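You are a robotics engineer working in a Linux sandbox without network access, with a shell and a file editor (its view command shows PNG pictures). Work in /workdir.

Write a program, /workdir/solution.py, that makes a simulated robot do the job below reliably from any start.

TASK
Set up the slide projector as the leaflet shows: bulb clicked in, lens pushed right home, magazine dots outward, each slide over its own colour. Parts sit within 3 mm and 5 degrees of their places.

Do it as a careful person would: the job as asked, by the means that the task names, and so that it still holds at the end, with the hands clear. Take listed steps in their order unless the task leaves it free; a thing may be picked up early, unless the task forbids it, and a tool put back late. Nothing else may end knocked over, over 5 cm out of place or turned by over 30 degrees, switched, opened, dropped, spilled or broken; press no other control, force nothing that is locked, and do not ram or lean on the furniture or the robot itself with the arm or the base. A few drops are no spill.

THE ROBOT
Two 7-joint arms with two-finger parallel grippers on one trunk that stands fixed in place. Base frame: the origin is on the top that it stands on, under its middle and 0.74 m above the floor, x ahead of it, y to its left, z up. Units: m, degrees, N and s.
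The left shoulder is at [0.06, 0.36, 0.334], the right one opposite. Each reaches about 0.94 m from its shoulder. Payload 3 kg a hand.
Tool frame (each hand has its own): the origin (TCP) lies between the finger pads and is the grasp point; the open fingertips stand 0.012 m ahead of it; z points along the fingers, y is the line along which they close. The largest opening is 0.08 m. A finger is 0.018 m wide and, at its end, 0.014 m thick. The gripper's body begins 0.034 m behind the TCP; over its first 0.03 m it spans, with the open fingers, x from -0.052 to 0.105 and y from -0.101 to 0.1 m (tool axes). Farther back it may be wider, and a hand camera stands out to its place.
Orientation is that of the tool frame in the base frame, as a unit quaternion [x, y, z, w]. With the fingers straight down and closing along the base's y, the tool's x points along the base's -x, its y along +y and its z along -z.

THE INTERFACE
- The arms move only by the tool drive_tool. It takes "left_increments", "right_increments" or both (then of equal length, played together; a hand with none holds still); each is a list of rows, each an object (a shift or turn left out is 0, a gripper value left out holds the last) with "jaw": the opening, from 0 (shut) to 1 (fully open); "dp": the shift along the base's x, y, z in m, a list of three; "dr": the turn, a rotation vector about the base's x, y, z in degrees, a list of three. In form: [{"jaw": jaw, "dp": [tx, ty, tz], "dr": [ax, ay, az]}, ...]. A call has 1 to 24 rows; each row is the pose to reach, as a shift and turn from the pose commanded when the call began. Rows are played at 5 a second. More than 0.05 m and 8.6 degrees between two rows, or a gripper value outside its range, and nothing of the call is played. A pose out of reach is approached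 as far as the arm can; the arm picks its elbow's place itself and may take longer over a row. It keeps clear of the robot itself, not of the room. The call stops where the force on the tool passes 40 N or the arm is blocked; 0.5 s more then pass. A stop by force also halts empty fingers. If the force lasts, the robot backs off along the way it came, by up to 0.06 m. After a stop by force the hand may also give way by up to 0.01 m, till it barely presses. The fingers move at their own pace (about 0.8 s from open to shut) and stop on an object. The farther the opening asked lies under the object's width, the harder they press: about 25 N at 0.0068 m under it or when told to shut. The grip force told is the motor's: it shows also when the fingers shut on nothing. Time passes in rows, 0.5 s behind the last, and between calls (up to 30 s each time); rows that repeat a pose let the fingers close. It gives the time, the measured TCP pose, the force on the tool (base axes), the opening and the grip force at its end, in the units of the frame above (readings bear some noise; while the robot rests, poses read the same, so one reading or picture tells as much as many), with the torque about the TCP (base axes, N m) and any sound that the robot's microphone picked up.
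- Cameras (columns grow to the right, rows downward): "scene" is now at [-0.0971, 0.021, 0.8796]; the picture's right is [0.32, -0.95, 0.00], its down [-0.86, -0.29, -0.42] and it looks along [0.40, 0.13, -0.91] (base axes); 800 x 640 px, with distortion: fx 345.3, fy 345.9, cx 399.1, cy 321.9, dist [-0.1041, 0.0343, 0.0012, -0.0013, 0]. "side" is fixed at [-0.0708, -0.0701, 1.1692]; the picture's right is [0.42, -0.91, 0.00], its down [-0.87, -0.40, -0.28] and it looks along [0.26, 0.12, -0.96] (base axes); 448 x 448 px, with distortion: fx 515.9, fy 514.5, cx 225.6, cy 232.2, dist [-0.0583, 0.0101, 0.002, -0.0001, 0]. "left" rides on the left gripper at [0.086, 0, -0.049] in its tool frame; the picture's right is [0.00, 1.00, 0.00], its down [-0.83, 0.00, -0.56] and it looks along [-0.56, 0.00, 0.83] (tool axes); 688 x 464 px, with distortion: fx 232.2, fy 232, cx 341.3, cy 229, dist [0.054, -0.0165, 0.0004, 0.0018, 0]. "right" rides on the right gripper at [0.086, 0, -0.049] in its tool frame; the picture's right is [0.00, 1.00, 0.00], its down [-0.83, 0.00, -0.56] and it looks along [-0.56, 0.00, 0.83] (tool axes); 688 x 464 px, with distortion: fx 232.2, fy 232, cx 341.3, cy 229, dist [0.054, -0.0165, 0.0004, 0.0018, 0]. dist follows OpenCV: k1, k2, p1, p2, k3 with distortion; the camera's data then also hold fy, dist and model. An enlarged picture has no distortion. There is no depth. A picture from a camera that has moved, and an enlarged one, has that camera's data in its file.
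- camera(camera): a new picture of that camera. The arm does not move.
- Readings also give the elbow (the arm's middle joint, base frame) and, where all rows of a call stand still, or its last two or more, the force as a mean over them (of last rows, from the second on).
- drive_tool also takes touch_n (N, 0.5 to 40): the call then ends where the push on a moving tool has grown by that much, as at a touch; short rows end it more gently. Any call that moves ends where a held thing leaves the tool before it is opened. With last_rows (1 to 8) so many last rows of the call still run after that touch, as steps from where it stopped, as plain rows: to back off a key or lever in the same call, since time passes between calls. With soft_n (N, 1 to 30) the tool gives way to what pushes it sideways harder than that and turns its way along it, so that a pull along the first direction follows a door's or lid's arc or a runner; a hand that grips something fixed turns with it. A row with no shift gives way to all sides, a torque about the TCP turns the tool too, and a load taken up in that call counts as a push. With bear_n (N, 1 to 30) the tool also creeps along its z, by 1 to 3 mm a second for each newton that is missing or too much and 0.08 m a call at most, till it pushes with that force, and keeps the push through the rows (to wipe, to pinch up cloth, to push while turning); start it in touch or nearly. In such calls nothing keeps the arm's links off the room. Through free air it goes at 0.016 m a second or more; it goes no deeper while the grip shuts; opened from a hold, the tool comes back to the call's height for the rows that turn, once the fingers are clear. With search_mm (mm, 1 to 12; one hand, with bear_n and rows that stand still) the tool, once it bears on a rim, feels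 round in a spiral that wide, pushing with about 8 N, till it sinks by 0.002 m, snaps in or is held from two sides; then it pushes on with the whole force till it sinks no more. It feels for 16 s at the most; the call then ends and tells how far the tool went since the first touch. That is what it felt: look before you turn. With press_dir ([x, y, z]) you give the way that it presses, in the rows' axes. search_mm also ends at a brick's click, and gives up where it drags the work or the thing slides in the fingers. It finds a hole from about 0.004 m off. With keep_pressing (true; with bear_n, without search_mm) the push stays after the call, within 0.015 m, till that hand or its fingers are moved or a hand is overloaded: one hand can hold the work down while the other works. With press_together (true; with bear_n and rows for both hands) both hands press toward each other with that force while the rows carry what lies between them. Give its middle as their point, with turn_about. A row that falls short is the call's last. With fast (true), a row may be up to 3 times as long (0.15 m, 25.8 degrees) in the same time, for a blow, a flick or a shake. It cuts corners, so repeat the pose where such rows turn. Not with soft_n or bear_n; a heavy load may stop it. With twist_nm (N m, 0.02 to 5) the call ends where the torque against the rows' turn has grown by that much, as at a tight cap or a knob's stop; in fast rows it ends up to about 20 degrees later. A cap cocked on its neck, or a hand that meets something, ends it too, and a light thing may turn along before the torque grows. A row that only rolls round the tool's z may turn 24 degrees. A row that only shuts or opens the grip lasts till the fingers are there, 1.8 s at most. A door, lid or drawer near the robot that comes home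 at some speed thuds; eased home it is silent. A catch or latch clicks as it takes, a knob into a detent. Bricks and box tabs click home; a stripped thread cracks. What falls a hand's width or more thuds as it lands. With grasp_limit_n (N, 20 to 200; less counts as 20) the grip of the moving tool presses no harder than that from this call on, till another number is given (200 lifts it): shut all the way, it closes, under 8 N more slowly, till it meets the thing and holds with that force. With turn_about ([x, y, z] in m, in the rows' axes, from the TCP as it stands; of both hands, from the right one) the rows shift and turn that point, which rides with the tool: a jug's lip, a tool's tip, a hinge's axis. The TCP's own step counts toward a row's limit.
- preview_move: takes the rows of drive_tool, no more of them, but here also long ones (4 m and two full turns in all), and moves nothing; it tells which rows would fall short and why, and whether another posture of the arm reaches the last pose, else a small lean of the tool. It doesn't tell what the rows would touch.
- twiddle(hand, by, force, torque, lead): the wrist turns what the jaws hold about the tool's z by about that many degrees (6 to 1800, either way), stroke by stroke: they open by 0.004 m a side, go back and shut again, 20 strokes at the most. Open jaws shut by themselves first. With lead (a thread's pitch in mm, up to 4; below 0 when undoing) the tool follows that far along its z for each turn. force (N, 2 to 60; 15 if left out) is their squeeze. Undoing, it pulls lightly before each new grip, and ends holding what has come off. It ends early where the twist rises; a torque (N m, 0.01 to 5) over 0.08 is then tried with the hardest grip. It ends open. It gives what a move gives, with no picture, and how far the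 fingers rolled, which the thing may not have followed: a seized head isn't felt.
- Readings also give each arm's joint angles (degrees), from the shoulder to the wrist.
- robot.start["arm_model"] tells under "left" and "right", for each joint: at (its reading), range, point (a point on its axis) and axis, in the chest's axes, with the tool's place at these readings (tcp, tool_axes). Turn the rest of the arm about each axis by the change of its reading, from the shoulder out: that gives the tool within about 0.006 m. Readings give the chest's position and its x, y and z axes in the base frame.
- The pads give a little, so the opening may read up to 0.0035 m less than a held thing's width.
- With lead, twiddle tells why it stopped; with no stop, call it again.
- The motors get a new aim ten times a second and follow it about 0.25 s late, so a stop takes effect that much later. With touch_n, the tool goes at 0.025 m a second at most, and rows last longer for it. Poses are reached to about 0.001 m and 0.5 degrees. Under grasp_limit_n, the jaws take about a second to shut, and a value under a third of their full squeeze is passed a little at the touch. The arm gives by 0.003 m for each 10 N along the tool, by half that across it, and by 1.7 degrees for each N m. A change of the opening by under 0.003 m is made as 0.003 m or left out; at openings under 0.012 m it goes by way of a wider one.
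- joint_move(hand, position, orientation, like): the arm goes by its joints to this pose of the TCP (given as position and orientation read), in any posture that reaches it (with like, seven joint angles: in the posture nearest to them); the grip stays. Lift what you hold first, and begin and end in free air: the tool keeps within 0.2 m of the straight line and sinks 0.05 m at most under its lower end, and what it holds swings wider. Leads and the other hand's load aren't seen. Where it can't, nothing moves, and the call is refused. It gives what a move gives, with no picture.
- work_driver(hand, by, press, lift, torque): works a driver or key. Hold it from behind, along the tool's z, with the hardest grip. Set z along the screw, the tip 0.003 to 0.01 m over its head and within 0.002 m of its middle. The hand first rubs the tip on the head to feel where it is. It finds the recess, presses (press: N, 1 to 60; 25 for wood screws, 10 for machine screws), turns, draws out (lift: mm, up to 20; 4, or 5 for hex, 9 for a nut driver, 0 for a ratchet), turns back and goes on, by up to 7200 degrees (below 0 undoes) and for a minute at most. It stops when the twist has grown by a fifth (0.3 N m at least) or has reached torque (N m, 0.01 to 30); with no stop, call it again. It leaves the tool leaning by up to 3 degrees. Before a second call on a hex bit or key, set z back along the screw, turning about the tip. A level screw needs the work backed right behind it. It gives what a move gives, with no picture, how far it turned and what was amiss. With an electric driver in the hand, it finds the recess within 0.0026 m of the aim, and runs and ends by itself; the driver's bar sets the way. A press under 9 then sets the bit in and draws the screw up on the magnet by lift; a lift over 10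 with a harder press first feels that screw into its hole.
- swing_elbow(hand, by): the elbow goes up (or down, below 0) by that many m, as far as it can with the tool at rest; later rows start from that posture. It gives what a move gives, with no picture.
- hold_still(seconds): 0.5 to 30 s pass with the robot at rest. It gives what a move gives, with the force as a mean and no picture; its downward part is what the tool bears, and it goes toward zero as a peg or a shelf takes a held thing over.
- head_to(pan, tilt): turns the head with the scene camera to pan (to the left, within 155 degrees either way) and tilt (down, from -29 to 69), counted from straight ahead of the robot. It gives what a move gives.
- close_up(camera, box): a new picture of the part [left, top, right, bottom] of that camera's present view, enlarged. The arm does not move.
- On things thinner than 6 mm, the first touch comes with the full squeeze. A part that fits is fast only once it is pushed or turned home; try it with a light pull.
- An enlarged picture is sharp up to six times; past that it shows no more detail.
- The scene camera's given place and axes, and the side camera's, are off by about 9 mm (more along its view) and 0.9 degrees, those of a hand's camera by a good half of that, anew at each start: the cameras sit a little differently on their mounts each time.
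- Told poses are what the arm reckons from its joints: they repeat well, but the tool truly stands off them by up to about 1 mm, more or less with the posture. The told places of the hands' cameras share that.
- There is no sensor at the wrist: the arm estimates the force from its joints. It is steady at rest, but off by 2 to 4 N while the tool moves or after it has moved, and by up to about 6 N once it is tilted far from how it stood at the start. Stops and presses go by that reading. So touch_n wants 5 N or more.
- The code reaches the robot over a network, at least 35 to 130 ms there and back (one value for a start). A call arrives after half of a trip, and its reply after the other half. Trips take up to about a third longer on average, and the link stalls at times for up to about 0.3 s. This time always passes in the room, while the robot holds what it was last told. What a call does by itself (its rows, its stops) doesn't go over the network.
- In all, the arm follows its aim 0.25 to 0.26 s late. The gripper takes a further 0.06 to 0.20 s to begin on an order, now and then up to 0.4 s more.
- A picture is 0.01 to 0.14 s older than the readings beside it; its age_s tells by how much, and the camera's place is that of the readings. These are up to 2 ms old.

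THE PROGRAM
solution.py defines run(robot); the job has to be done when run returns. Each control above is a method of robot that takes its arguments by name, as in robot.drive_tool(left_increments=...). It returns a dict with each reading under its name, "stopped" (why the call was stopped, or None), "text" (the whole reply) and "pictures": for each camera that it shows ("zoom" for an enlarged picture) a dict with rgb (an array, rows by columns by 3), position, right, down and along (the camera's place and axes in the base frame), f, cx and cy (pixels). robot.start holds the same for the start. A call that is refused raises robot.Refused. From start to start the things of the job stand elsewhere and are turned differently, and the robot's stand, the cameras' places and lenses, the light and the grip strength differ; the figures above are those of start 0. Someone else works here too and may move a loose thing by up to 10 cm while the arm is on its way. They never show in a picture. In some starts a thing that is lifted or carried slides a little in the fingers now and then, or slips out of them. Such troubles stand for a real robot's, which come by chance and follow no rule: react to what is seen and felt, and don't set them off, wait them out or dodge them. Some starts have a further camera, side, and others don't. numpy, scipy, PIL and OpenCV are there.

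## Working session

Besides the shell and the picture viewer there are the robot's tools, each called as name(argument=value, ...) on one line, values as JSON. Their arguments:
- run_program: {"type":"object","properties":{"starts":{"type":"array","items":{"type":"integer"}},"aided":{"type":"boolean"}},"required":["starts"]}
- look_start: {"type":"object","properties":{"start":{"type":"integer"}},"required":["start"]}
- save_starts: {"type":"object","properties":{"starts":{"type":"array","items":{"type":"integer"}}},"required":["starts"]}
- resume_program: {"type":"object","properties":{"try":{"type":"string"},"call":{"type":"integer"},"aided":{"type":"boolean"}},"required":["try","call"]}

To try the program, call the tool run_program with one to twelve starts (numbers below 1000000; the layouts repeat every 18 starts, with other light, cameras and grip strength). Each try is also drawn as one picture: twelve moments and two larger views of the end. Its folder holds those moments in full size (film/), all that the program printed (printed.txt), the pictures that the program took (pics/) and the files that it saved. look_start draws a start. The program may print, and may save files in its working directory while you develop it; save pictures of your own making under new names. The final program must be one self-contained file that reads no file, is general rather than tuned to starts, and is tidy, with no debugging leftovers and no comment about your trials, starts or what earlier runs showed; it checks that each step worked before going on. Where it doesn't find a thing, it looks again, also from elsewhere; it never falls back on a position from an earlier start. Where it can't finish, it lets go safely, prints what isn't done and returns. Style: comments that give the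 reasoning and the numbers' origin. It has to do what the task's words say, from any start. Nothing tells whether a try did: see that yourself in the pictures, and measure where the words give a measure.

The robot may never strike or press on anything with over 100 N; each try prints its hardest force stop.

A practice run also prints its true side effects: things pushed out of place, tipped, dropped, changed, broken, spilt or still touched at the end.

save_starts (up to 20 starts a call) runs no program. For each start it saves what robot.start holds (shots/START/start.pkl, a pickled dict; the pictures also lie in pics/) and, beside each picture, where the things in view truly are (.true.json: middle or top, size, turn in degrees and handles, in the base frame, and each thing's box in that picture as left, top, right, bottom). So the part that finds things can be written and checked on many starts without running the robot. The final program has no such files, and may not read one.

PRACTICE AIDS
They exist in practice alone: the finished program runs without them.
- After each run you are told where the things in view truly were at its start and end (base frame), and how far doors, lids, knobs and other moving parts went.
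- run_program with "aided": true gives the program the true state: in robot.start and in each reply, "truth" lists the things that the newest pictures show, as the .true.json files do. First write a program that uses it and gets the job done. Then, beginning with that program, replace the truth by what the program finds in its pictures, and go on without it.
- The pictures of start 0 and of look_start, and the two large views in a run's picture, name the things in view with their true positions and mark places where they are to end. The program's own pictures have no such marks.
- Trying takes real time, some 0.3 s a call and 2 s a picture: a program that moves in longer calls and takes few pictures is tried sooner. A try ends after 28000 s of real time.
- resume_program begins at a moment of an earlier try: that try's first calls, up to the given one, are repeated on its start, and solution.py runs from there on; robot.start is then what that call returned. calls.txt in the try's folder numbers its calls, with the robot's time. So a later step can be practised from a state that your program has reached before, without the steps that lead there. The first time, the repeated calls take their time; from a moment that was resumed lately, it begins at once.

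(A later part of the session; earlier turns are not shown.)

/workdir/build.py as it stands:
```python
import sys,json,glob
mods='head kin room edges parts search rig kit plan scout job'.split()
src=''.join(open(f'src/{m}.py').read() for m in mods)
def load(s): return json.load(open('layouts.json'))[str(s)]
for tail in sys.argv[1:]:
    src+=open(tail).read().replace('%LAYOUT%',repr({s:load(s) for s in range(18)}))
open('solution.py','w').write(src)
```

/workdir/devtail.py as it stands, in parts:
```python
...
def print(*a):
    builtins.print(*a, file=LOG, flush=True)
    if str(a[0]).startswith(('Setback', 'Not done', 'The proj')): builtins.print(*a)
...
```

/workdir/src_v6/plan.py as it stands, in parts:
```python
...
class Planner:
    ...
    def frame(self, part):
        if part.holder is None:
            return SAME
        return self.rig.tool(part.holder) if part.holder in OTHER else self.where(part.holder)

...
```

```bash
cd /workdir && cat > chk.py <<'EOF'
"""Compares true end places (pasted from run_program) with the seats in the projector's frame."""
import sys, numpy as np
NOM = dict(con=(-54,42,84), fil=(-18,42,84), cov=(-55,42,98), lens=(74,42,83), mag=(0,-54,64),
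           red=(-44,-54,79), white=(-22,-54,79), blue=(0,-54,79), yellow=(22,-54,79), green=(44,-54,79), bulb=(-93,42,88))
for line in open(sys.argv[1]):
    s, rest = line.split(':')
    v = [list(map(float, p.split())) for p in rest.split(';')]
    P = v[0]
    pts = np.array([p[:2] for p in v[1:]]) - P[:2]
    nom = np.array(list(NOM.values()))[:len(pts)]
    # the told angle is rounded to a degree: take the best one within half a degree
    best = None
    for a in np.radians(P[3] + np.linspace(-.5, .5, 11)):
        R = np.array([[np.cos(a), -np.sin(a)], [np.sin(a), np.cos(a)]])
        e = np.linalg.norm(np.c_[pts @ R - nom[:, :2], np.array([p[2] for p in v[1:]]) - nom[:, 2]], axis=1)
        if best is None or (e**2).sum() < (best**2).sum(): best = e
    ang = [abs((p[3] - P[3] + (180 if n in ('mag','lens') else 90)) % (360 if n in ('mag','lens') else 180) - (180 if n in ('mag','lens') else 90)) for n, p in zip(NOM, v[1:]) if n != 'bulb']
    print(s, 'worst %.1f mm (%s), %d deg' % (best.max(), list(NOM)[best.argmax()], max(ang)), 'bulb' if len(pts) == 11 else 'bulb not listed')
EOF
cat > ends1.txt <<'EOF'
504: 215 152 59 -6;166 200 84 -6;202 197 84 -6;166 199 98 -6;294 186 83 -6;210 99 64 -6;167 103 79 -6;189 102 79 -6;211 98 79 -6;232 98 79 -6;254 95 79 -6;127 204 88 2
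505: 288 7 59 -74;314 71 84 -74;325 36 84 -75;314 71 98 -74;349 -54 83 -74;236 -8 64 -74;224 34 79 -74;230 13 79 -74;235 -8 79 -74;242 -29 79 -74;247 -51 79 -74;303 108 88 49
506: 271 219 59 -100;322 265 84 -100;316 229 84 -100;322 265 98 -100;299 138 83 -100;218 227 64 -100;226 270 79 -100;221 249 79 -100;217 227 79 -100;214 206 79 -100;211 184 79 -100;328 303 88 34
507: 331 110 59 -107;388 149 84 -107;377 115 84 -107;387 151 98 73;349 26 83 -107;280 126 64 -108;293 168 79 -108;287 147 79 -108;281 125 79 -108;274 105 79 -108;267 84 79 -108;399 187 88 -26
508: 200 19 59 10;140 52 84 10;175 58 84 10;139 52 98 10;267 73 83 10;209 -35 64 9;166 -42 79 9;187 -38 79 9;210 -34 79 9;231 -30 79 9;253 -28 79 9;101 44 88 18
509: 253 -30 59 4;196 8 84 4;232 11 84 4;195 9 98 4;325 17 83 4;257 -84 64 4;213 -86 79 4;236 -86 79 4;258 -83 79 4;280 -83 79 4;301 -82 79 4;157 5 88 -27
510: 309 -217 59 -93;354 -164 84 -93;352 -200 84 -93;353 -164 98 87;348 -294 83 -92;255 -214 64 -93;259 -171 79 -93;257 -193 79 -93;256 -215 79 -94;255 -237 79 -93;254 -259 79 -93;355 -126 88 121
511: 233 94 59 -25;202 155 84 -25;234 139 84 -25;201 155 98 -25;319 100 83 -25;210 44 64 -25;170 62 79 155;191 54 79 -25;211 45 79 -25;230 35 79 -25;251 27 79 -25
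512: 287 183 59 -8;239 232 84 -8;275 227 84 -8;239 231 98 -8;367 214 83 -8;279 129 64 -8;236 135 79 -7;258 132 79 -7;280 129 79 -7;301 126 79 -7;323 122 79 -8
513: 354 34 59 -167;416 5 84 -167;382 -2 84 -167;417 5 98 13;291 -24 83 -167;342 87 64 -167;385 97 79 13;364 92 79 13;342 86 79 -167;321 81 79 -167;300 77 79 -167;454 14 88 42
514: 293 167 59 -100;343 213 84 -100;337 178 84 -100;342 213 98 80;322 86 83 -99;239 176 64 -100;247 220 79 -100;243 198 79 -100;240 176 79 -99;236 154 79 -100;232 132 79 -100;349 251 88 56
515: 317 220 59 -101;369 265 84 -101;362 230 84 -101;370 266 98 79;344 138 83 -101;264 231 64 -101;273 274 79 -102;269 252 79 -101;264 232 79 -102;261 210 79 -102;256 188 79 -102;376 303 88 -91
516: 265 19 59 -179;320 -21 84 -178;284 -23 84 -179;320 -22 98 1;191 -25 83 -178;263 73 64 -178;307 74 79 -178;285 74 79 -178;263 74 79 -178;240 73 79 -178;219 71 79 -178;359 -21 88 17
517: 258 -123 59 89;215 -176 84 89;215 -140 84 89;215 -176 98 -92;217 -47 83 89;311 -124 64 89;311 -167 79 -91;312 -145 79 89;312 -124 79 -91;312 -101 79 89;313 -79 79 89;214 -215 88 -33
518: 287 65 59 178;340 20 84 178;304 23 84 178;342 21 98 178;211 26 83 178;289 118 64 178;333 118 79 178;311 118 79 178;289 118 79 178;267 118 79 178;245 119 79 178;379 19 88 -48
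519: 304 120 59 100;272 60 84 100;266 95 84 100;272 59 98 100;249 187 83 100;358 130 64 100;365 86 79 100;362 108 79 100;357 129 79 100;354 152 79 100;350 173 79 100
520: 301 177 59 -89;341 231 84 -88;343 196 84 -88;341 232 98 91;345 103 83 -88;246 176 64 -88;246 220 79 -89;245 197 79 -88;247 175 79 -88;247 154 79 -89;247 131 79 -88
521: 300 9 59 175;351 -38 84 175;314 -34 84 175;352 -37 98 175;222 -26 83 175;305 63 64 175;349 59 79 175;327 60 79 175;305 63 79 175;283 65 79 175;262 68 79 174;389 -41 88 -42
EOF
python3 chk.py ends1.txt; cat devtail.py | head -120
```

```text
504 worst 2.0 mm (yellow), 0 deg bulb
505 worst 1.5 mm (fil), 1 deg bulb
506 worst 1.7 mm (red), 0 deg bulb
507 worst 1.9 mm (blue), 1 deg bulb
508 worst 1.3 mm (green), 1 deg bulb
509 worst 1.4 mm (blue), 0 deg bulb
510 worst 2.1 mm (red), 1 deg bulb
511 worst 1.7 mm (lens), 0 deg bulb not listed
512 worst 1.4 mm (green), 1 deg bulb not listed
513 worst 1.4 mm (fil), 0 deg bulb
514 worst 2.0 mm (cov), 1 deg bulb
515 worst 1.5 mm (yellow), 1 deg bulb
516 worst 1.7 mm (yellow), 1 deg bulb
517 worst 1.3 mm (lens), 1 deg bulb
518 worst 1.7 mm (yellow), 0 deg bulb
519 worst 1.6 mm (lens), 0 deg bulb not listed
520 worst 1.6 mm (white), 1 deg bulb not listed
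521 worst 1.5 mm (green), 1 deg bulb


# ================================================================ development harness
import pickle, time, sys, re
np.set_printoptions(precision=3, suppress=True, linewidth=200)
NAMES = {'slide projector': 'projector', 'condenser lens': 'condenser', 'lamp house cover': 'cover', 'projection lens': 'lens', 'slide magazine': 'magazine', 'projector bulb': 'bulb'}
import builtins
LOG = open('log.txt', 'w')
def print(*a):
    builtins.print(*a, file=LOG, flush=True)
    if str(a[0]).startswith(('Setback', 'Not done', 'The proj')): builtins.print(*a)
COUNT = [0]; T0 = time.time()
def overlay(shot, shape, T, screens):
    im = np.ascontiguousarray(shot.rgb[..., ::-1])
    m = Marks(shape, T, shot, 0.001, screens, most=5000)
    if len(m.index):
        for p, a in zip(m.pixels, m.agreement(np.zeros(len(m.index)), 0.0005).max(1)):
            cv2.circle(im, tuple((p * 16).astype(int)), 16, (0, 255, 0) if a > 0.4 else (0, 0, 255), -1, cv2.LINE_AA, 4)
    return im
def truth_pose(t, bulb_yaw=0):
    n = NAMES.get(t['name'], t['name']); c = np.array(t['centre']); T = pose(c) @ turn('z', t['yaw'])
    if n == 'bulb': return n, pose(c) @ turn('z', bulb_yaw) @ turn('y', 90) if t['tilt'] > 45 else pose(c)
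    if n == 'lens': return n, T @ turn('y', 90)
    if n in ('condenser', 'heat filter') or n.endswith(' slide'): return n, T
    return n, T @ shift(z=-t['size'][2] / 2)
_measure = Scout.measure
def measure(self, shot, part, spread, reach, axes=None, blur=0.00025, seeds=range(6)):
    who = sys._getframe(1).f_code.co_name
    r = _measure(self, shot, part, spread, reach, axes, blur, seeds)
    if who == 'confirm' and (r.share < 0.15 or shows(part, r, True)): return r
    if who != 'fitted': record(self, shot, part, self.where(part), r, spread, reach, axes, who)
    return r
_climb = Scout.climb
def climb(self, shot, part, starts, spread, reach, blur, worth, rounds, axes=None):
    r = _climb(self, shot, part, starts, spread, reach, blur, worth, rounds, axes)
    if r[0] > 0 and (shot.size[0] < 1000 or part.last is not None) and r[1].found > 0.3: record(self, shot, part, starts[0], r[1], spread, reach, axes, 'climb%d w%.3f' % (rounds, r[0]))
    return r
Scout.climb = climb
def record(self, shot, part, T0, r, spread, reach, axes, who):
    T, found, share = r
    screens = self.screens(T0[:3, 3], part)
    COUNT[0] += 1
    name = 'f%03d_%s' % (COUNT[0], part.name.replace(' ', '_'))
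    cv2.imwrite(name + '.jpg', overlay(shot, part.shape, T, screens))
    pickle.dump(dict(jpg=cv2.imencode('.jpg', shot.rgb, [1, 96])[1], f=shot.f, centre=shot.centre, pose=shot.pose, boxes=shot.boxes, balls=shot.balls, T0=T0, T=T, spread=spread, reach=reach, screens=screens, axes=axes, part=part.name, who=who, found=found, share=share), open(name + '.pkl', 'wb'))
    A = pose(T0[:3, 3]) if axes is None else axes
    D = inv(A) @ T @ inv(T0) @ A
    tr = [truth_pose(t)[1][:3, 3] for t in self.rig.read.get('truth', []) if NAMES.get(t['name'], t['name']) == part.name]
    print('   ', name, who, 'found %.2f share %.2f' % (found, share), 'moved', (D[:3, 3] * 1000).round(1), Rotation.from_matrix(D[:3, :3]).as_rotvec(degrees=True).round(1), 'vs truth' if tr else '', ((T[:3, 3] - tr[0]) * 1000).round(1) if tr else '')
Scout.measure = measure
_do = Rig.do
SKIP = re.compile(r'^(hardest press|left_|right_|chest|head pan|time:|stops so far|(left|right) joints allow)')
SEEN = {}
def do(self, control, **a):
    try: r = _do(self, control, **a)
    except Setback as e:
        print('      > REFUSED', control, str(e)[:150]); raise
    for t in r.get('truth') or []:
        n = NAMES.get(t['name'], t['name']); c = np.array(t.get('centre', [0, 0, 0])); p = JOB[0].kit.get(n) if JOB[0] else None
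        if p is not None and p.holder in OTHER: SEEN.pop(n, None); continue
        if n in SEEN and np.linalg.norm(SEEN[n][0] - c) > 0.003: print('      ! TRULY MOVED', n, ((c - SEEN[n][0]) * 1000).round(), 'between', SEEN[n][1], r.get('time'), control)
        SEEN[n] = c, r.get('time')
    if 'bear_n' in a and 'search_mm' not in a:
        h = 'left' if 'left_increments' in a else 'right'; print('      > BEAR', h, r[h + '_position'], r[h + '_force'], len(a[h + '_increments']), np.round(a[h + '_increments'][-1]['dp'], 3))
    if control == 'joint_move' and np.abs(self.angles(a['hand']) - a['like']).max() > 8: print('      > unlike', (self.angles(a['hand']) - a['like']).round())
    if control not in ('close_up', 'preview_move'):
        for l in r.get('text', '').split('\n'):
            if l and not SKIP.match(l):
                print('      >', control, '%.1f' % r.get('time', 0), l.replace('the force on the tool changed by as much as was asked', 'TOUCH').replace("; the commanded pose now lies on the row's line, as far along as the tool got", '')[:200])
    return r
Rig.do = do
def show(x):
    if isinstance(x, Part): return x.name
    if isinstance(x, Visit): return 'visit %.1f %s' % (x.cost, x.angles.round() if x.poses else '')
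    if isinstance(x, Grip): return 'grip w%.0f c%.1f' % (x.width * 1000, x.cost)
    if isinstance(x, (str, bool, np.bool_)) or x is None: return str(x)
    if isinstance(x, float): return '%.3g' % x
    if isinstance(x, tuple): return ' '.join(map(show, x))
    return ''
def trace(cls, name, before=True, after=None):
    f = getattr(cls, name)
    def g(self, *a, **k):
        rig = getattr(self, 'rig', self)
        if before: print('==' if name == 'install' else ' ', name, show(a), 't %.0f real %.0f' % (rig.read['time'], time.time() - T0))
        r = f(self, *a, **k)
        if after: print('  ', name, '->', after(self, r, *a))
        return r
    setattr(cls, name, g)
def surveyed(self, r):
    tr = dict(truth_pose(t) for t in self.rig.read.get('truth', []) if 'yaw' in t)
    return '; '.join('%s %s%s' % (p.name, (self.where(p)[:3, 3] * 1000).round().astype(int), ' d%.0f' % (1000 * apart(self.where(p), tr[p.name])[0]) if p.name in tr else '') for p in self.known() if p.holder is None)
LAST = [None]
def keep(self, r):
    s = r; name = 'o%03d' % COUNT[0]
    pickle.dump(dict(jpg=cv2.imencode('.jpg', s.rgb, [1, 96])[1], f=s.f, centre=s.centre, pose=s.pose, boxes=s.boxes, balls=s.balls, truth=self.read.get('truth')), open(name + '.pkl', 'wb'))
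    cv2.imwrite(name + '.jpg', np.ascontiguousarray(s.rgb[..., ::-1]))
    return self.head_aligned
for n in 'install put_in set_down hand_over clear_way drag recover inspect look_out show_side'.split(): trace(Job, n)
trace(Job, 'survey', True, surveyed)
trace(Rig, 'overview', False, keep)
for n in 'plan_pick read_dots'.split(): trace(Job, n, False, lambda s, r, *a: show(a[:1]) + ' ' + show(r))
trace(Rig, 'calibrate', False, lambda s, r, h: '%s %s %s' % (h, r, (s.mount[h][:3, 3] * 1000).round(1)))
trace(Job, 'grasp', False, lambda s, r, h, *a: 'width %.1f' % (s.rig.width(h) * 1000))
trace(Job, 'push_home', False, lambda s, r, h, p, l, f: '%s off %s force %s' % (r, ((inv(s.where(p.home))[:3, :3] @ (s.rig.tool(h) - s.entry_poses(p, l, p.T)[-1])[:3, 3]) * 1000).round(1), s.rig.read[h + '_force']))
def dumpstate(job, name):
    def ref(h): return h.name if isinstance(h, Part) else h
    parts = {n: dict(T=p.T, holder=ref(p.holder), grip=tuple(p.grip) if p.grip else None, gi=([g is p.grip for g in p.grips + p.spare] + [True]).index(True), level=p.level, sure=p.sure, fast=p.fast, last=p.last, decoys=p.decoys, seat=p.seat) for n, p in job.kit.items()}
    read = {k: v for k, v in job.rig.read.items() if k != 'pictures'}
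    pickle.dump(dict(parts=parts, walls=job.walls, racks={p.name: b for p, b in job.racks.items()}, bare=job.bare, failures=job.failures, area=job.area, doubt=job.doubt, table=job.table, read=read, mount=job.rig.mount, head=job.rig.head), open(name, 'wb'))
JOB = [None]; _init = Job.__init__
def init(self, rig): _init(self, rig); JOB[0] = self
Job.__init__ = init
def sinit(self, *a):
    Exception.__init__(self, *a)
    if JOB[0]: dumpstate(JOB[0], 's%03d.pkl' % COUNT[0])
Setback.__init__ = sinit
_end = Job.end_shows
def end_shows(self, plate):
    pic = self.picture; box_ = []
    self.picture = lambda *a: box_.append(pic(*a)) or box_[-1]
```

View /workdir/runs/060_start510/film.png

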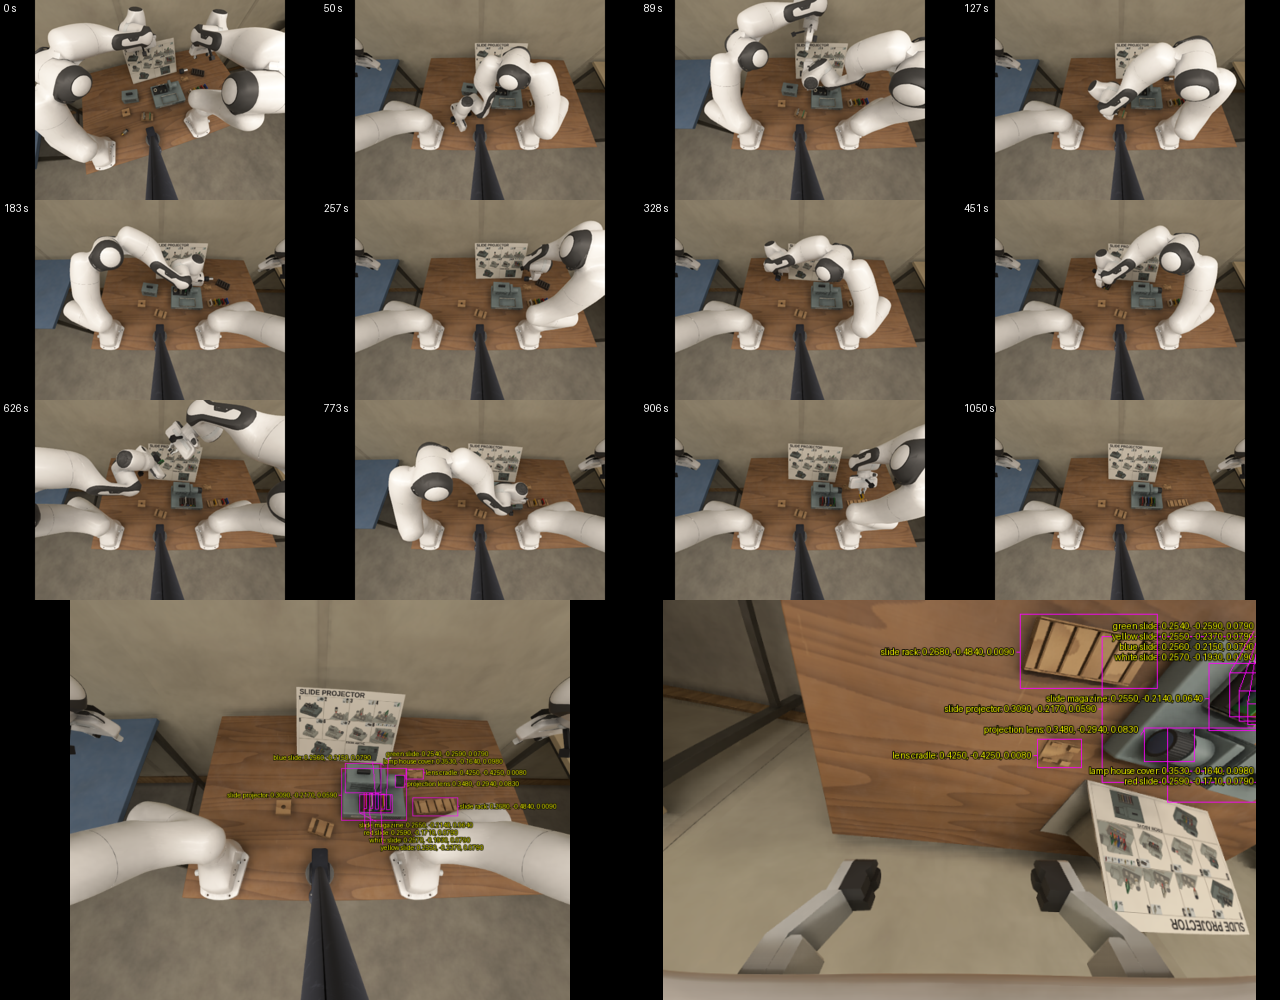

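```bash
cd /workdir && python3 build.py devtail.py && ls runs/060_start510/pics | tr '\n' ' ' | sed 's/[0-9]*_[a-z_]*\.json //g' | fold -w 200; ls runs/060_start510/film
```

```text
000_left.png 000_right.png 000_scene.png 000_side.png 008_zoom.png 009_zoom.png 010_zoom.png 011_zoom.png 015_zoom.png 016_zoom.png 017_zoom.png 018_zoom.png 023_zoom.png 032_zoom.png 039_zoom.png 048
_zoom.png 049_zoom.png 052_zoom.png 056_zoom.png 067_zoom.png 076_zoom.png 077_zoom.png 081_zoom.png 082_zoom.png 091_zoom.png 092_zoom.png 097_zoom.png 105_zoom.png 110_zoom.png 111_zoom.png 115_zoom
.png 116_zoom.png 123_zoom.png 124_zoom.png 134_zoom.png 147_zoom.png 151_zoom.png 152_zoom.png 159_zoom.png 163_zoom.png 169_zoom.png 175_zoom.png 182_zoom.png 183_zoom.png 186_zoom.png 187_zoom.png 
195_zoom.png 196_zoom.png 203_zoom.png 209_zoom.png 210_zoom.png 219_zoom.png 220_zoom.png 221_zoom.png 222_zoom.png 228_zoom.png 237_zoom.png 238_zoom.png 244_zoom.png 245_zoom.png 253_zoom.png 254_z
oom.png 255_zoom.png 256_zoom.png 257_zoom.png 268_zoom.png 279_zoom.png 286_zoom.png 295_zoom.png 296_zoom.png 299_zoom.png 300_zoom.png 307_zoom.png 308_zoom.png 316_zoom.png 317_zoom.png 324_zoom.p
ng 325_zoom.png 330_zoom.png 337_zoom.png 349_zoom.png 358_zoom.png 364_zoom.png 372_zoom.png 373_zoom.png 376_zoom.png 377_zoom.png 383_zoom.png 384_zoom.png 392_zoom.png 393_zoom.png 405_zoom.png 40
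6_zoom.png 417_zoom.png 420_zoom.png 421_zoom.png 428_zoom.png 436_zoom.png 443_zoom.png 444_zoom.png 460_zoom.png 475_zoom.png 478_zoom.png 491_zoom.png 501_zoom.png 504_zoom.png 505_zoom.png 511_zoo
m.png 519_zoom.png 525_zoom.png 541_zoom.png 555_zoom.png 558_zoom.png 559_zoom.png 563_zoom.png 564_zoom.png 572_zoom.png 580_zoom.png 587_zoom.png 605_zoom.png 622_zoom.png 625_zoom.png 626_zoom.png
 633_zoom.png 641_zoom.png 647_zoom.png 665_zoom.png 683_zoom.png 701_zoom.png 716_zoom.png 719_zoom.png 732_zoom.png 741_zoom.png 744_zoom.png 745_zoom.png 751_zoom.png 755_zoom.png 760_zoom.png 761_
zoom.png 762_zoom.png 763_zoom.png 00_0s.png
01_50s.png
02_89s.png
03_127s.png
04_183s.png
05_257s.png
06_328s.png
07_451s.png
08_626s.png
09_773s.png
10_906s.png
11_1050s.png
```

run_program(starts=[510,515,521], aided=true)

```text
start 510: the program ran to its end; ended at 943 s after 641 calls; force stops 1, the hardest at 46 N; side effects: none; picture: runs/061_start510/film.png
truly, at the start (base frame, m): slide projector middle [0.309, -0.217, 0.059], turned -93.0 degrees; condenser lens middle [0.18, 0.016, 0.03], turned -108.0 degrees; heat filter middle [0.167, -0.026, 0.03], turned -108.0 degrees; lamp house cover middle [0.373, 0.08, 0.048], turned 81.0 degrees; projection lens middle [0.5, -0.444, 0.023], turned 91.0 degrees; slide magazine middle [0.448, -0.571, 0.014], turned 59.0 degrees; red slide middle [0.271, -0.519, 0.029], turned -85.0 degrees; white slide middle [0.261, -0.412, 0.029], turned -85.0 degrees; blue slide middle [0.275, -0.555, 0.029], turned -85.0 degrees; yellow slide middle [0.265, -0.448, 0.029], turned -85.0 degrees; green slide middle [0.268, -0.483, 0.029], turned -85.0 degrees; projector bulb middle [0.111, 0.185, 0.014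], turned -165.0 degrees; leaflet middle [0.611, -0.172, 0.133], turned -88.0 degrees; lens cradle middle [0.425, -0.425, 0.008], turned -90.0 degrees; slide rack middle [0.268, -0.483, 0.009], turned -85.0 degrees
truly, at the end (base frame, m): slide projector middle [0.309, -0.217, 0.059], turned -93.0 degrees; condenser lens middle [0.354, -0.165, 0.084], turned -93.0 degrees; heat filter middle [0.352, -0.201, 0.084], turned -93.0 degrees; lamp house cover middle [0.353, -0.164, 0.098], turned 87.0 degrees; projection lens middle [0.348, -0.293, 0.083], turned -93.0 degrees; slide magazine middle [0.256, -0.215, 0.064], turned -93.0 degrees; red slide middle [0.259, -0.171, 0.079], turned -93.0 degrees; white slide middle [0.258, -0.193, 0.079], turned -93.0 degrees; blue slide middle [0.257, -0.215, 0.079], turned -93.0 degrees; yellow slide middle [0.255, -0.236, 0.079], turned -93.0 degrees; green slide middle [0.255, -0.258, 0.079], turned -93.0 degrees; projector bulb middle [0.355, -0.126, 0.088], turned 121.0 degrees; slide rack middle [0.268, -0.483, 0.009], turned -85.0 degrees; lens cradle middle [0.425, -0.425, 0.008], turned -90.0 degrees
Setback: the bulb seems to have slipped.
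Setback: the right hand didn't get there: stopped in row 7 (right hand): the held thing left the tool; the commanded pose is now the measured one.
Setback: the left arm didn't get there: stopped (right hand): the force on the tool passed its limit at 46 N (the readings are from after the stop) (hand on the other arm); the commanded pose is now the measured one.
The projector is set up.

start 515: the program ran to its end; ended at 1206 s after 807 calls; force stops 0; side effects: none; picture: runs/061_start515/film.png
truly, at the start (base frame, m): slide projector middle [0.317, 0.22, 0.059], turned -101.0 degrees; condenser lens middle [0.226, 0.459, 0.03], turned -74.0 degrees; heat filter middle [0.238, 0.416, 0.03], turned -74.0 degrees; lamp house cover middle [0.395, 0.544, 0.048], turned 174.0 degrees; projection lens middle [0.426, 0.017, 0.03], turned -84.0 degrees; slide magazine middle [0.585, -0.105, 0.014], turned 45.0 degrees; red slide middle [0.309, -0.129, 0.029], turned -78.0 degrees; white slide middle [0.287, -0.024, 0.029], turned -78.0 degrees; blue slide middle [0.317, -0.165, 0.029], turned -78.0 degrees; yellow slide middle [0.295, -0.059, 0.029], turned -78.0 degrees; green slide middle [0.302, -0.094, 0.029], turned -78.0 degrees; projector bulb middle [0.143, 0.566, 0.014], turned 111.0 degrees; lens cradle middle [0.426, 0.013, 0.008], turned -84.0 degrees; leaflet middle [0.576, 0.247, 0.133], turned -89.0 degrees; slide rack middle [0.302, -0.094, 0.009], turned -78.0 degrees; glass rack middle [0.232, 0.438, 0.01], turned -74.0 degrees
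truly, at the end (base frame, m): slide projector middle [0.317, 0.22, 0.059], turned -101.0 degrees; condenser lens middle [0.37, 0.265, 0.084], turned -101.0 degrees; heat filter middle [0.362, 0.23, 0.084], turned -101.0 degrees; lamp house cover middle [0.37, 0.265, 0.098], turned 79.0 degrees; projection lens middle [0.344, 0.139, 0.083], turned -101.0 degrees; slide magazine middle [0.264, 0.231, 0.064], turned -101.0 degrees; red slide middle [0.273, 0.274, 0.079], turned -102.0 degrees; white slide middle [0.269, 0.252, 0.079], turned -101.0 degrees; blue slide middle [0.263, 0.231, 0.079], turned -101.0 degrees; yellow slide middle [0.26, 0.21, 0.079], turned -102.0 degrees; green slide middle [0.255, 0.189, 0.079], turned -101.0 degrees; projector bulb middle [0.376, 0.303, 0.088], turned -38.0 degrees; lamp block middle [0.209, 0.559, 0.01], turned -104.0 degrees; glass rack middle [0.232, 0.438, 0.01], turned -74.0 degrees
Setback: the bulb isn't to be seen.
Setback: the bulb isn't to be seen.
Setback: the bulb isn't to be seen.
Setback: the bulb isn't to be seen.
Setback: the bulb isn't to be seen.
Setback: the condenser seems to have slipped.
The projector is set up.

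start 521: the program ran to its end; ended at 797 s after 553 calls; force stops 0; side effects: none; picture: runs/061_start521/film.png
truly, at the start (base frame, m): slide projector middle [0.3, 0.009, 0.059], turned 175.0 degrees; condenser lens middle [0.322, 0.255, 0.03], turned -107.0 degrees; heat filter middle [0.309, 0.213, 0.03], turned -107.0 degrees; lamp house cover middle [0.502, 0.288, 0.048], turned -150.0 degrees; projection lens middle [0.369, -0.178, 0.023], turned -94.0 degrees; slide magazine middle [0.462, -0.397, 0.014], turned 171.0 degrees; red slide middle [0.224, -0.318, 0.029], turned -124.0 degrees; white slide middle [0.285, -0.229, 0.029], turned -124.0 degrees; blue slide middle [0.204, -0.348, 0.029], turned -124.0 degrees; yellow slide middle [0.264, -0.259, 0.029], turned -124.0 degrees; green slide middle [0.244, -0.289, 0.029], turned -124.0 degrees; projector bulb middle [0.079, 0.202, 0.014], turned 110.0 degrees; leaflet middle [0.598, -0.052, 0.133], turned -83.0 degrees; lens cradle middle [0.425, -0.225, 0.008], turned -90.0 degrees; glass rack middle [0.316, 0.234, 0.01], turned -107.0 degrees; slide rack middle [0.244, -0.289, 0.009], turned -124.0 degrees
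truly, at the end (base frame, m): slide projector middle [0.3, 0.009, 0.059], turned 175.0 degrees; condenser lens middle [0.351, -0.037, 0.084], turned 175.0 degrees; heat filter middle [0.314, -0.034, 0.084], turned 175.0 degrees; lamp house cover middle [0.351, -0.038, 0.098], turned 175.0 degrees; projection lens middle [0.222, -0.027, 0.083], turned 175.0 degrees; slide magazine middle [0.305, 0.063, 0.064], turned 175.0 degrees; red slide middle [0.348, 0.06, 0.079], turned 175.0 degrees; white slide middle [0.326, 0.06, 0.079], turned 175.0 degrees; blue slide middle [0.305, 0.063, 0.079], turned -5.0 degrees; yellow slide middle [0.283, 0.065, 0.079], turned 175.0 degrees; green slide middle [0.261, 0.066, 0.079], turned 175.0 degrees; projector bulb middle [0.389, -0.041, 0.088], turned -31.0 degrees
Setback: the left arm finds no way.
Setback: something is in the way of the fingers at the lens.
Setback: something is in the way of the fingers at the lens.
Setback: the yellow slide seems to have slipped.
The projector is set up.
```

```bash
cd /workdir && grep -n "Setback\|passed its limit" runs/061_start510/log.txt | cut -c1-220; n=$(grep -n "passed its limit" runs/061_start510/log.txt | head -1 | cut -d: -f1); sed -n "$((n-30)),$((n+25))p" runs/061_start510/log.txt | cut -c1-260; ls runs/061_start510/s*.pkl
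```

```text
18:Setback: the bulb seems to have slipped.
194:Setback: the right hand didn't get there: stopped in row 7 (right hand): the held thing left the tool; the commanded pose is now the measured one.
218:      > joint_move 711.6 stopped (right hand): the force on the tool passed its limit at 46 N (the readings are from after the stop) (hand on the other arm); the commanded pose is now the measured one
219:Setback: the left arm didn't get there: stopped (right hand): the force on the tool passed its limit at 46 N (the readings are from after the stop) (hand on the other arm); the commanded pose is now the measured one.
== install red slide t 626 real 429
   plan_pick -> red slide 16.1 right grip w3 c2.0 visit 1.2 [-39.  41.  24. 118. -29. 100.   3.]
      > unlike [ 9. -0. -9.  0.  0. -0. -0.]
    f086_red_slide refine found 0.88 share 0.81 moved [-0.   0.1  0.2] [-0.  0.  0.] vs truth [ 0.6 -0.3  0. ]
   grasp -> width 2.1
      > drive_tool 645.9 stopped in row 7 (right hand): the held thing left the tool; the commanded pose is now the measured one
Setback: the right hand didn't get there: stopped in row 7 (right hand): the held thing left the tool; the commanded pose is now the measured one.
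  recover False t 646 real 440
  survey  t 647 real 440
   overview -> True
    f087_red_slide climb5 w0.487 found 0.80 share 0.62 moved [ 1.2  0.  -0.1] [-0.   0.  -1.3] vs truth [-1.8  1.8 -0.1]
    f088_red_slide climb12 w0.135 found 0.68 share 1.00 moved [ -4.7 -22.4 -18.8] [-17.9 -42.4  53.5] vs truth [  2.8  -5.  -11.8]
   survey -> leaflet [ 611 -173    0]; projector [ 309 -217    0] d0; red slide [ 268 -517   29] d3; yellow slide [ 265 -448   29] d0; lamp block [259 145   0]
  inspect red slide t 652 real 452
    f089_red_slide climb5 w0.473 found 0.89 share 0.62 moved [-0.9  3.5 -0.4] [-0.   0.  13.3] vs truth [ 0.3 -0.3 -0.4]
    f090_red_slide climb12 w0.135 found 0.69 share 1.00 moved [12.6 20.3 -7.5] [ 4.7 19.3 63.5] vs truth [ 0.6 -1.6 -0.5]
    f091_red_slide refine found 0.64 share 1.00 moved [-0.1 -0.1  0. ] [-1.  -0.3  0.1] vs truth [ 0.3 -0.4 -0.4]
    f092_red_slide climb4 w0.649 found 0.65 share 1.00 moved [ 0.2 -1.3 -0. ] [-3.9 -1.  -1.3] vs truth [ 0.5 -1.7 -0.4]
   plan_pick -> red slide 16.3 right grip w3 c2.0 visit 1.4 [-18.  37.   3. 119. -20.  95.  -6.]
   plan_pick -> yellow slide 30.7 right grip w3 c2.0 visit 2.2 [-12.  13.   2. 143. -12.  71.  -6.]
== install red slide t 667 real 466
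   plan_pick -> red slide 16.3 right grip w3 c2.0 visit 1.4 [-18.  37.   3. 119. -20.  95.  -6.]
    f093_red_slide climb5 w0.549 found 0.96 share 0.60 moved [2.5 1.  0.1] [-0.  -0.   0.7] vs truth [ 0.6 -0.2  0.1]
    f094_red_slide climb12 w0.009 found 0.39 share 1.00 moved [-3.  14.1 -4.3] [34.5 47.9 15.2] vs truth [-4.3 14.9  2.7]
    f095_red_slide refine found 0.90 share 1.00 moved [-2.4 -0.3 -2.1] [-0.3  1.  -0. ] vs truth [-1.8 -0.5 -1.9]
   grasp -> width 2.3
  show_side red slide t 694 real 481
    f096_red_slide climb10 w0.735 found 0.92 share 0.84 moved [ 2.8  0.7 -3.2] [-0.4 -0.7 -0.1] vs truth [-0.3 -0.5  0.1]
  hand_over red slide grip w3 c2.0 visit 3.6 [ 12. -15.  18. 139.  66.  63.  92.] visit 1.7 [ 29. -20.  -8. 140.  54.  68. -85.] t 709 real 495
      > unlike [ 24.  37.  15. -26.   7.  22.  -2.]
      > joint_move 711.6 stopped (right hand): the force on the tool passed its limit at 46 N (the readings are from after the stop) (hand on the other arm); the commanded pose is now the measured one
Setback: the left arm didn't get there: stopped (right hand): the force on the tool passed its limit at 46 N (the readings are from after the stop) (hand on the other arm); the commanded pose is now the measured one.
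  recover False t 712 real 497
  survey  t 714 real 498
      > unlike [  4.  -9. -16.  16.  12.  -8.   0.]
   overview -> True
   survey -> leaflet [ 611 -173    0]; projector [ 309 -217    0] d0; yellow slide [ 265 -448   29] d0; lamp block [259 145   0]
== install red slide t 727 real 513
  show_side red slide t 727 real 513
      > unlike [ 7. -0. -8.  0.  1. -0. -1.]
      > REFUSED joint_move joint_move was refused: it found no way there; nothing moved
    f097_red_slide climb10 w0.734 found 0.92 share 0.83 moved [ 0.2  0.6 -0.5] [-0.6  0.3 -0. ] vs truth [-0.5 -0.9 -0.1]
  hand_over red slide grip w3 c2.0 visit 3.6 [ 11. -15.  19. 139.  66.  63.  92.] visit 1.7 [ 28. -20.  -7. 140.  54.  68. -85.] t 746 real 530
      > REFUSED joint_move joint_move was refused: it found no way there; nothing moved
    f098_red_slide hand_over found 0.89 share 0.80 moved [-0.1 -1.1 -0.5] [-0.7  0.1  0.2] vs truth [ 0.5 -0.   0.3]
   grasp -> width 2.1
  put_in red slide visit 6.0 [108.  16. -33. 129. -25.  32.  94.] t 781 real 558
    f099_magazine check_home found 0.73 share 0.72 moved [-0.4 -0.2  0.2] [-0.   0.  -0.3] vs truth [-0.3 -0.7  0.4]
    f100_red_slide end True at 0.2 max 1.08 found 0.00 share 0.00 moved [-0.  0. -0.] [0. 0. 0.] vs truth [-0.3 -0.3  1. ]
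    f101_magazine check_home found 0.57 share 0.66 moved [-0.5 -0.1 -0. ] [-0. -0. -0.] vs truth [-0.8 -0.9  0.4]
      > drive_tool 805.7 stopped in row 7 (left hand): TOUCH
   push_home -> True off [0.1 0.3 1. ] force [0.7, -1.3, -0.8]
    f102_magazine check_home found 0.67 share 0.69 moved [0.5 0.2 0. ] [-0. -0.  0.] vs truth [-0.3 -0.6  0.4]
  inspect red slide t 810 real 580
    f103_red_slide refine found 0.74 share 0.58 moved [0.1 0.9 0.4] [ 0.4 -0.4  0.3] vs truth [-0.2  1.2  0.7]
   plan_pick -> yellow slide 30.3 right grip w3 c2.0 visit 1.8 [-12.  13.   2. 143. -12.  71.  -6.]
runs/061_start510/s006.pkl
runs/061_start510/s007.pkl
runs/061_start510/s061.pkl
runs/061_start510/s086.pkl
runs/061_start510/s096.pkl
runs/061_start510/s097.pkl
runs/061_start510/s107.pkl
```

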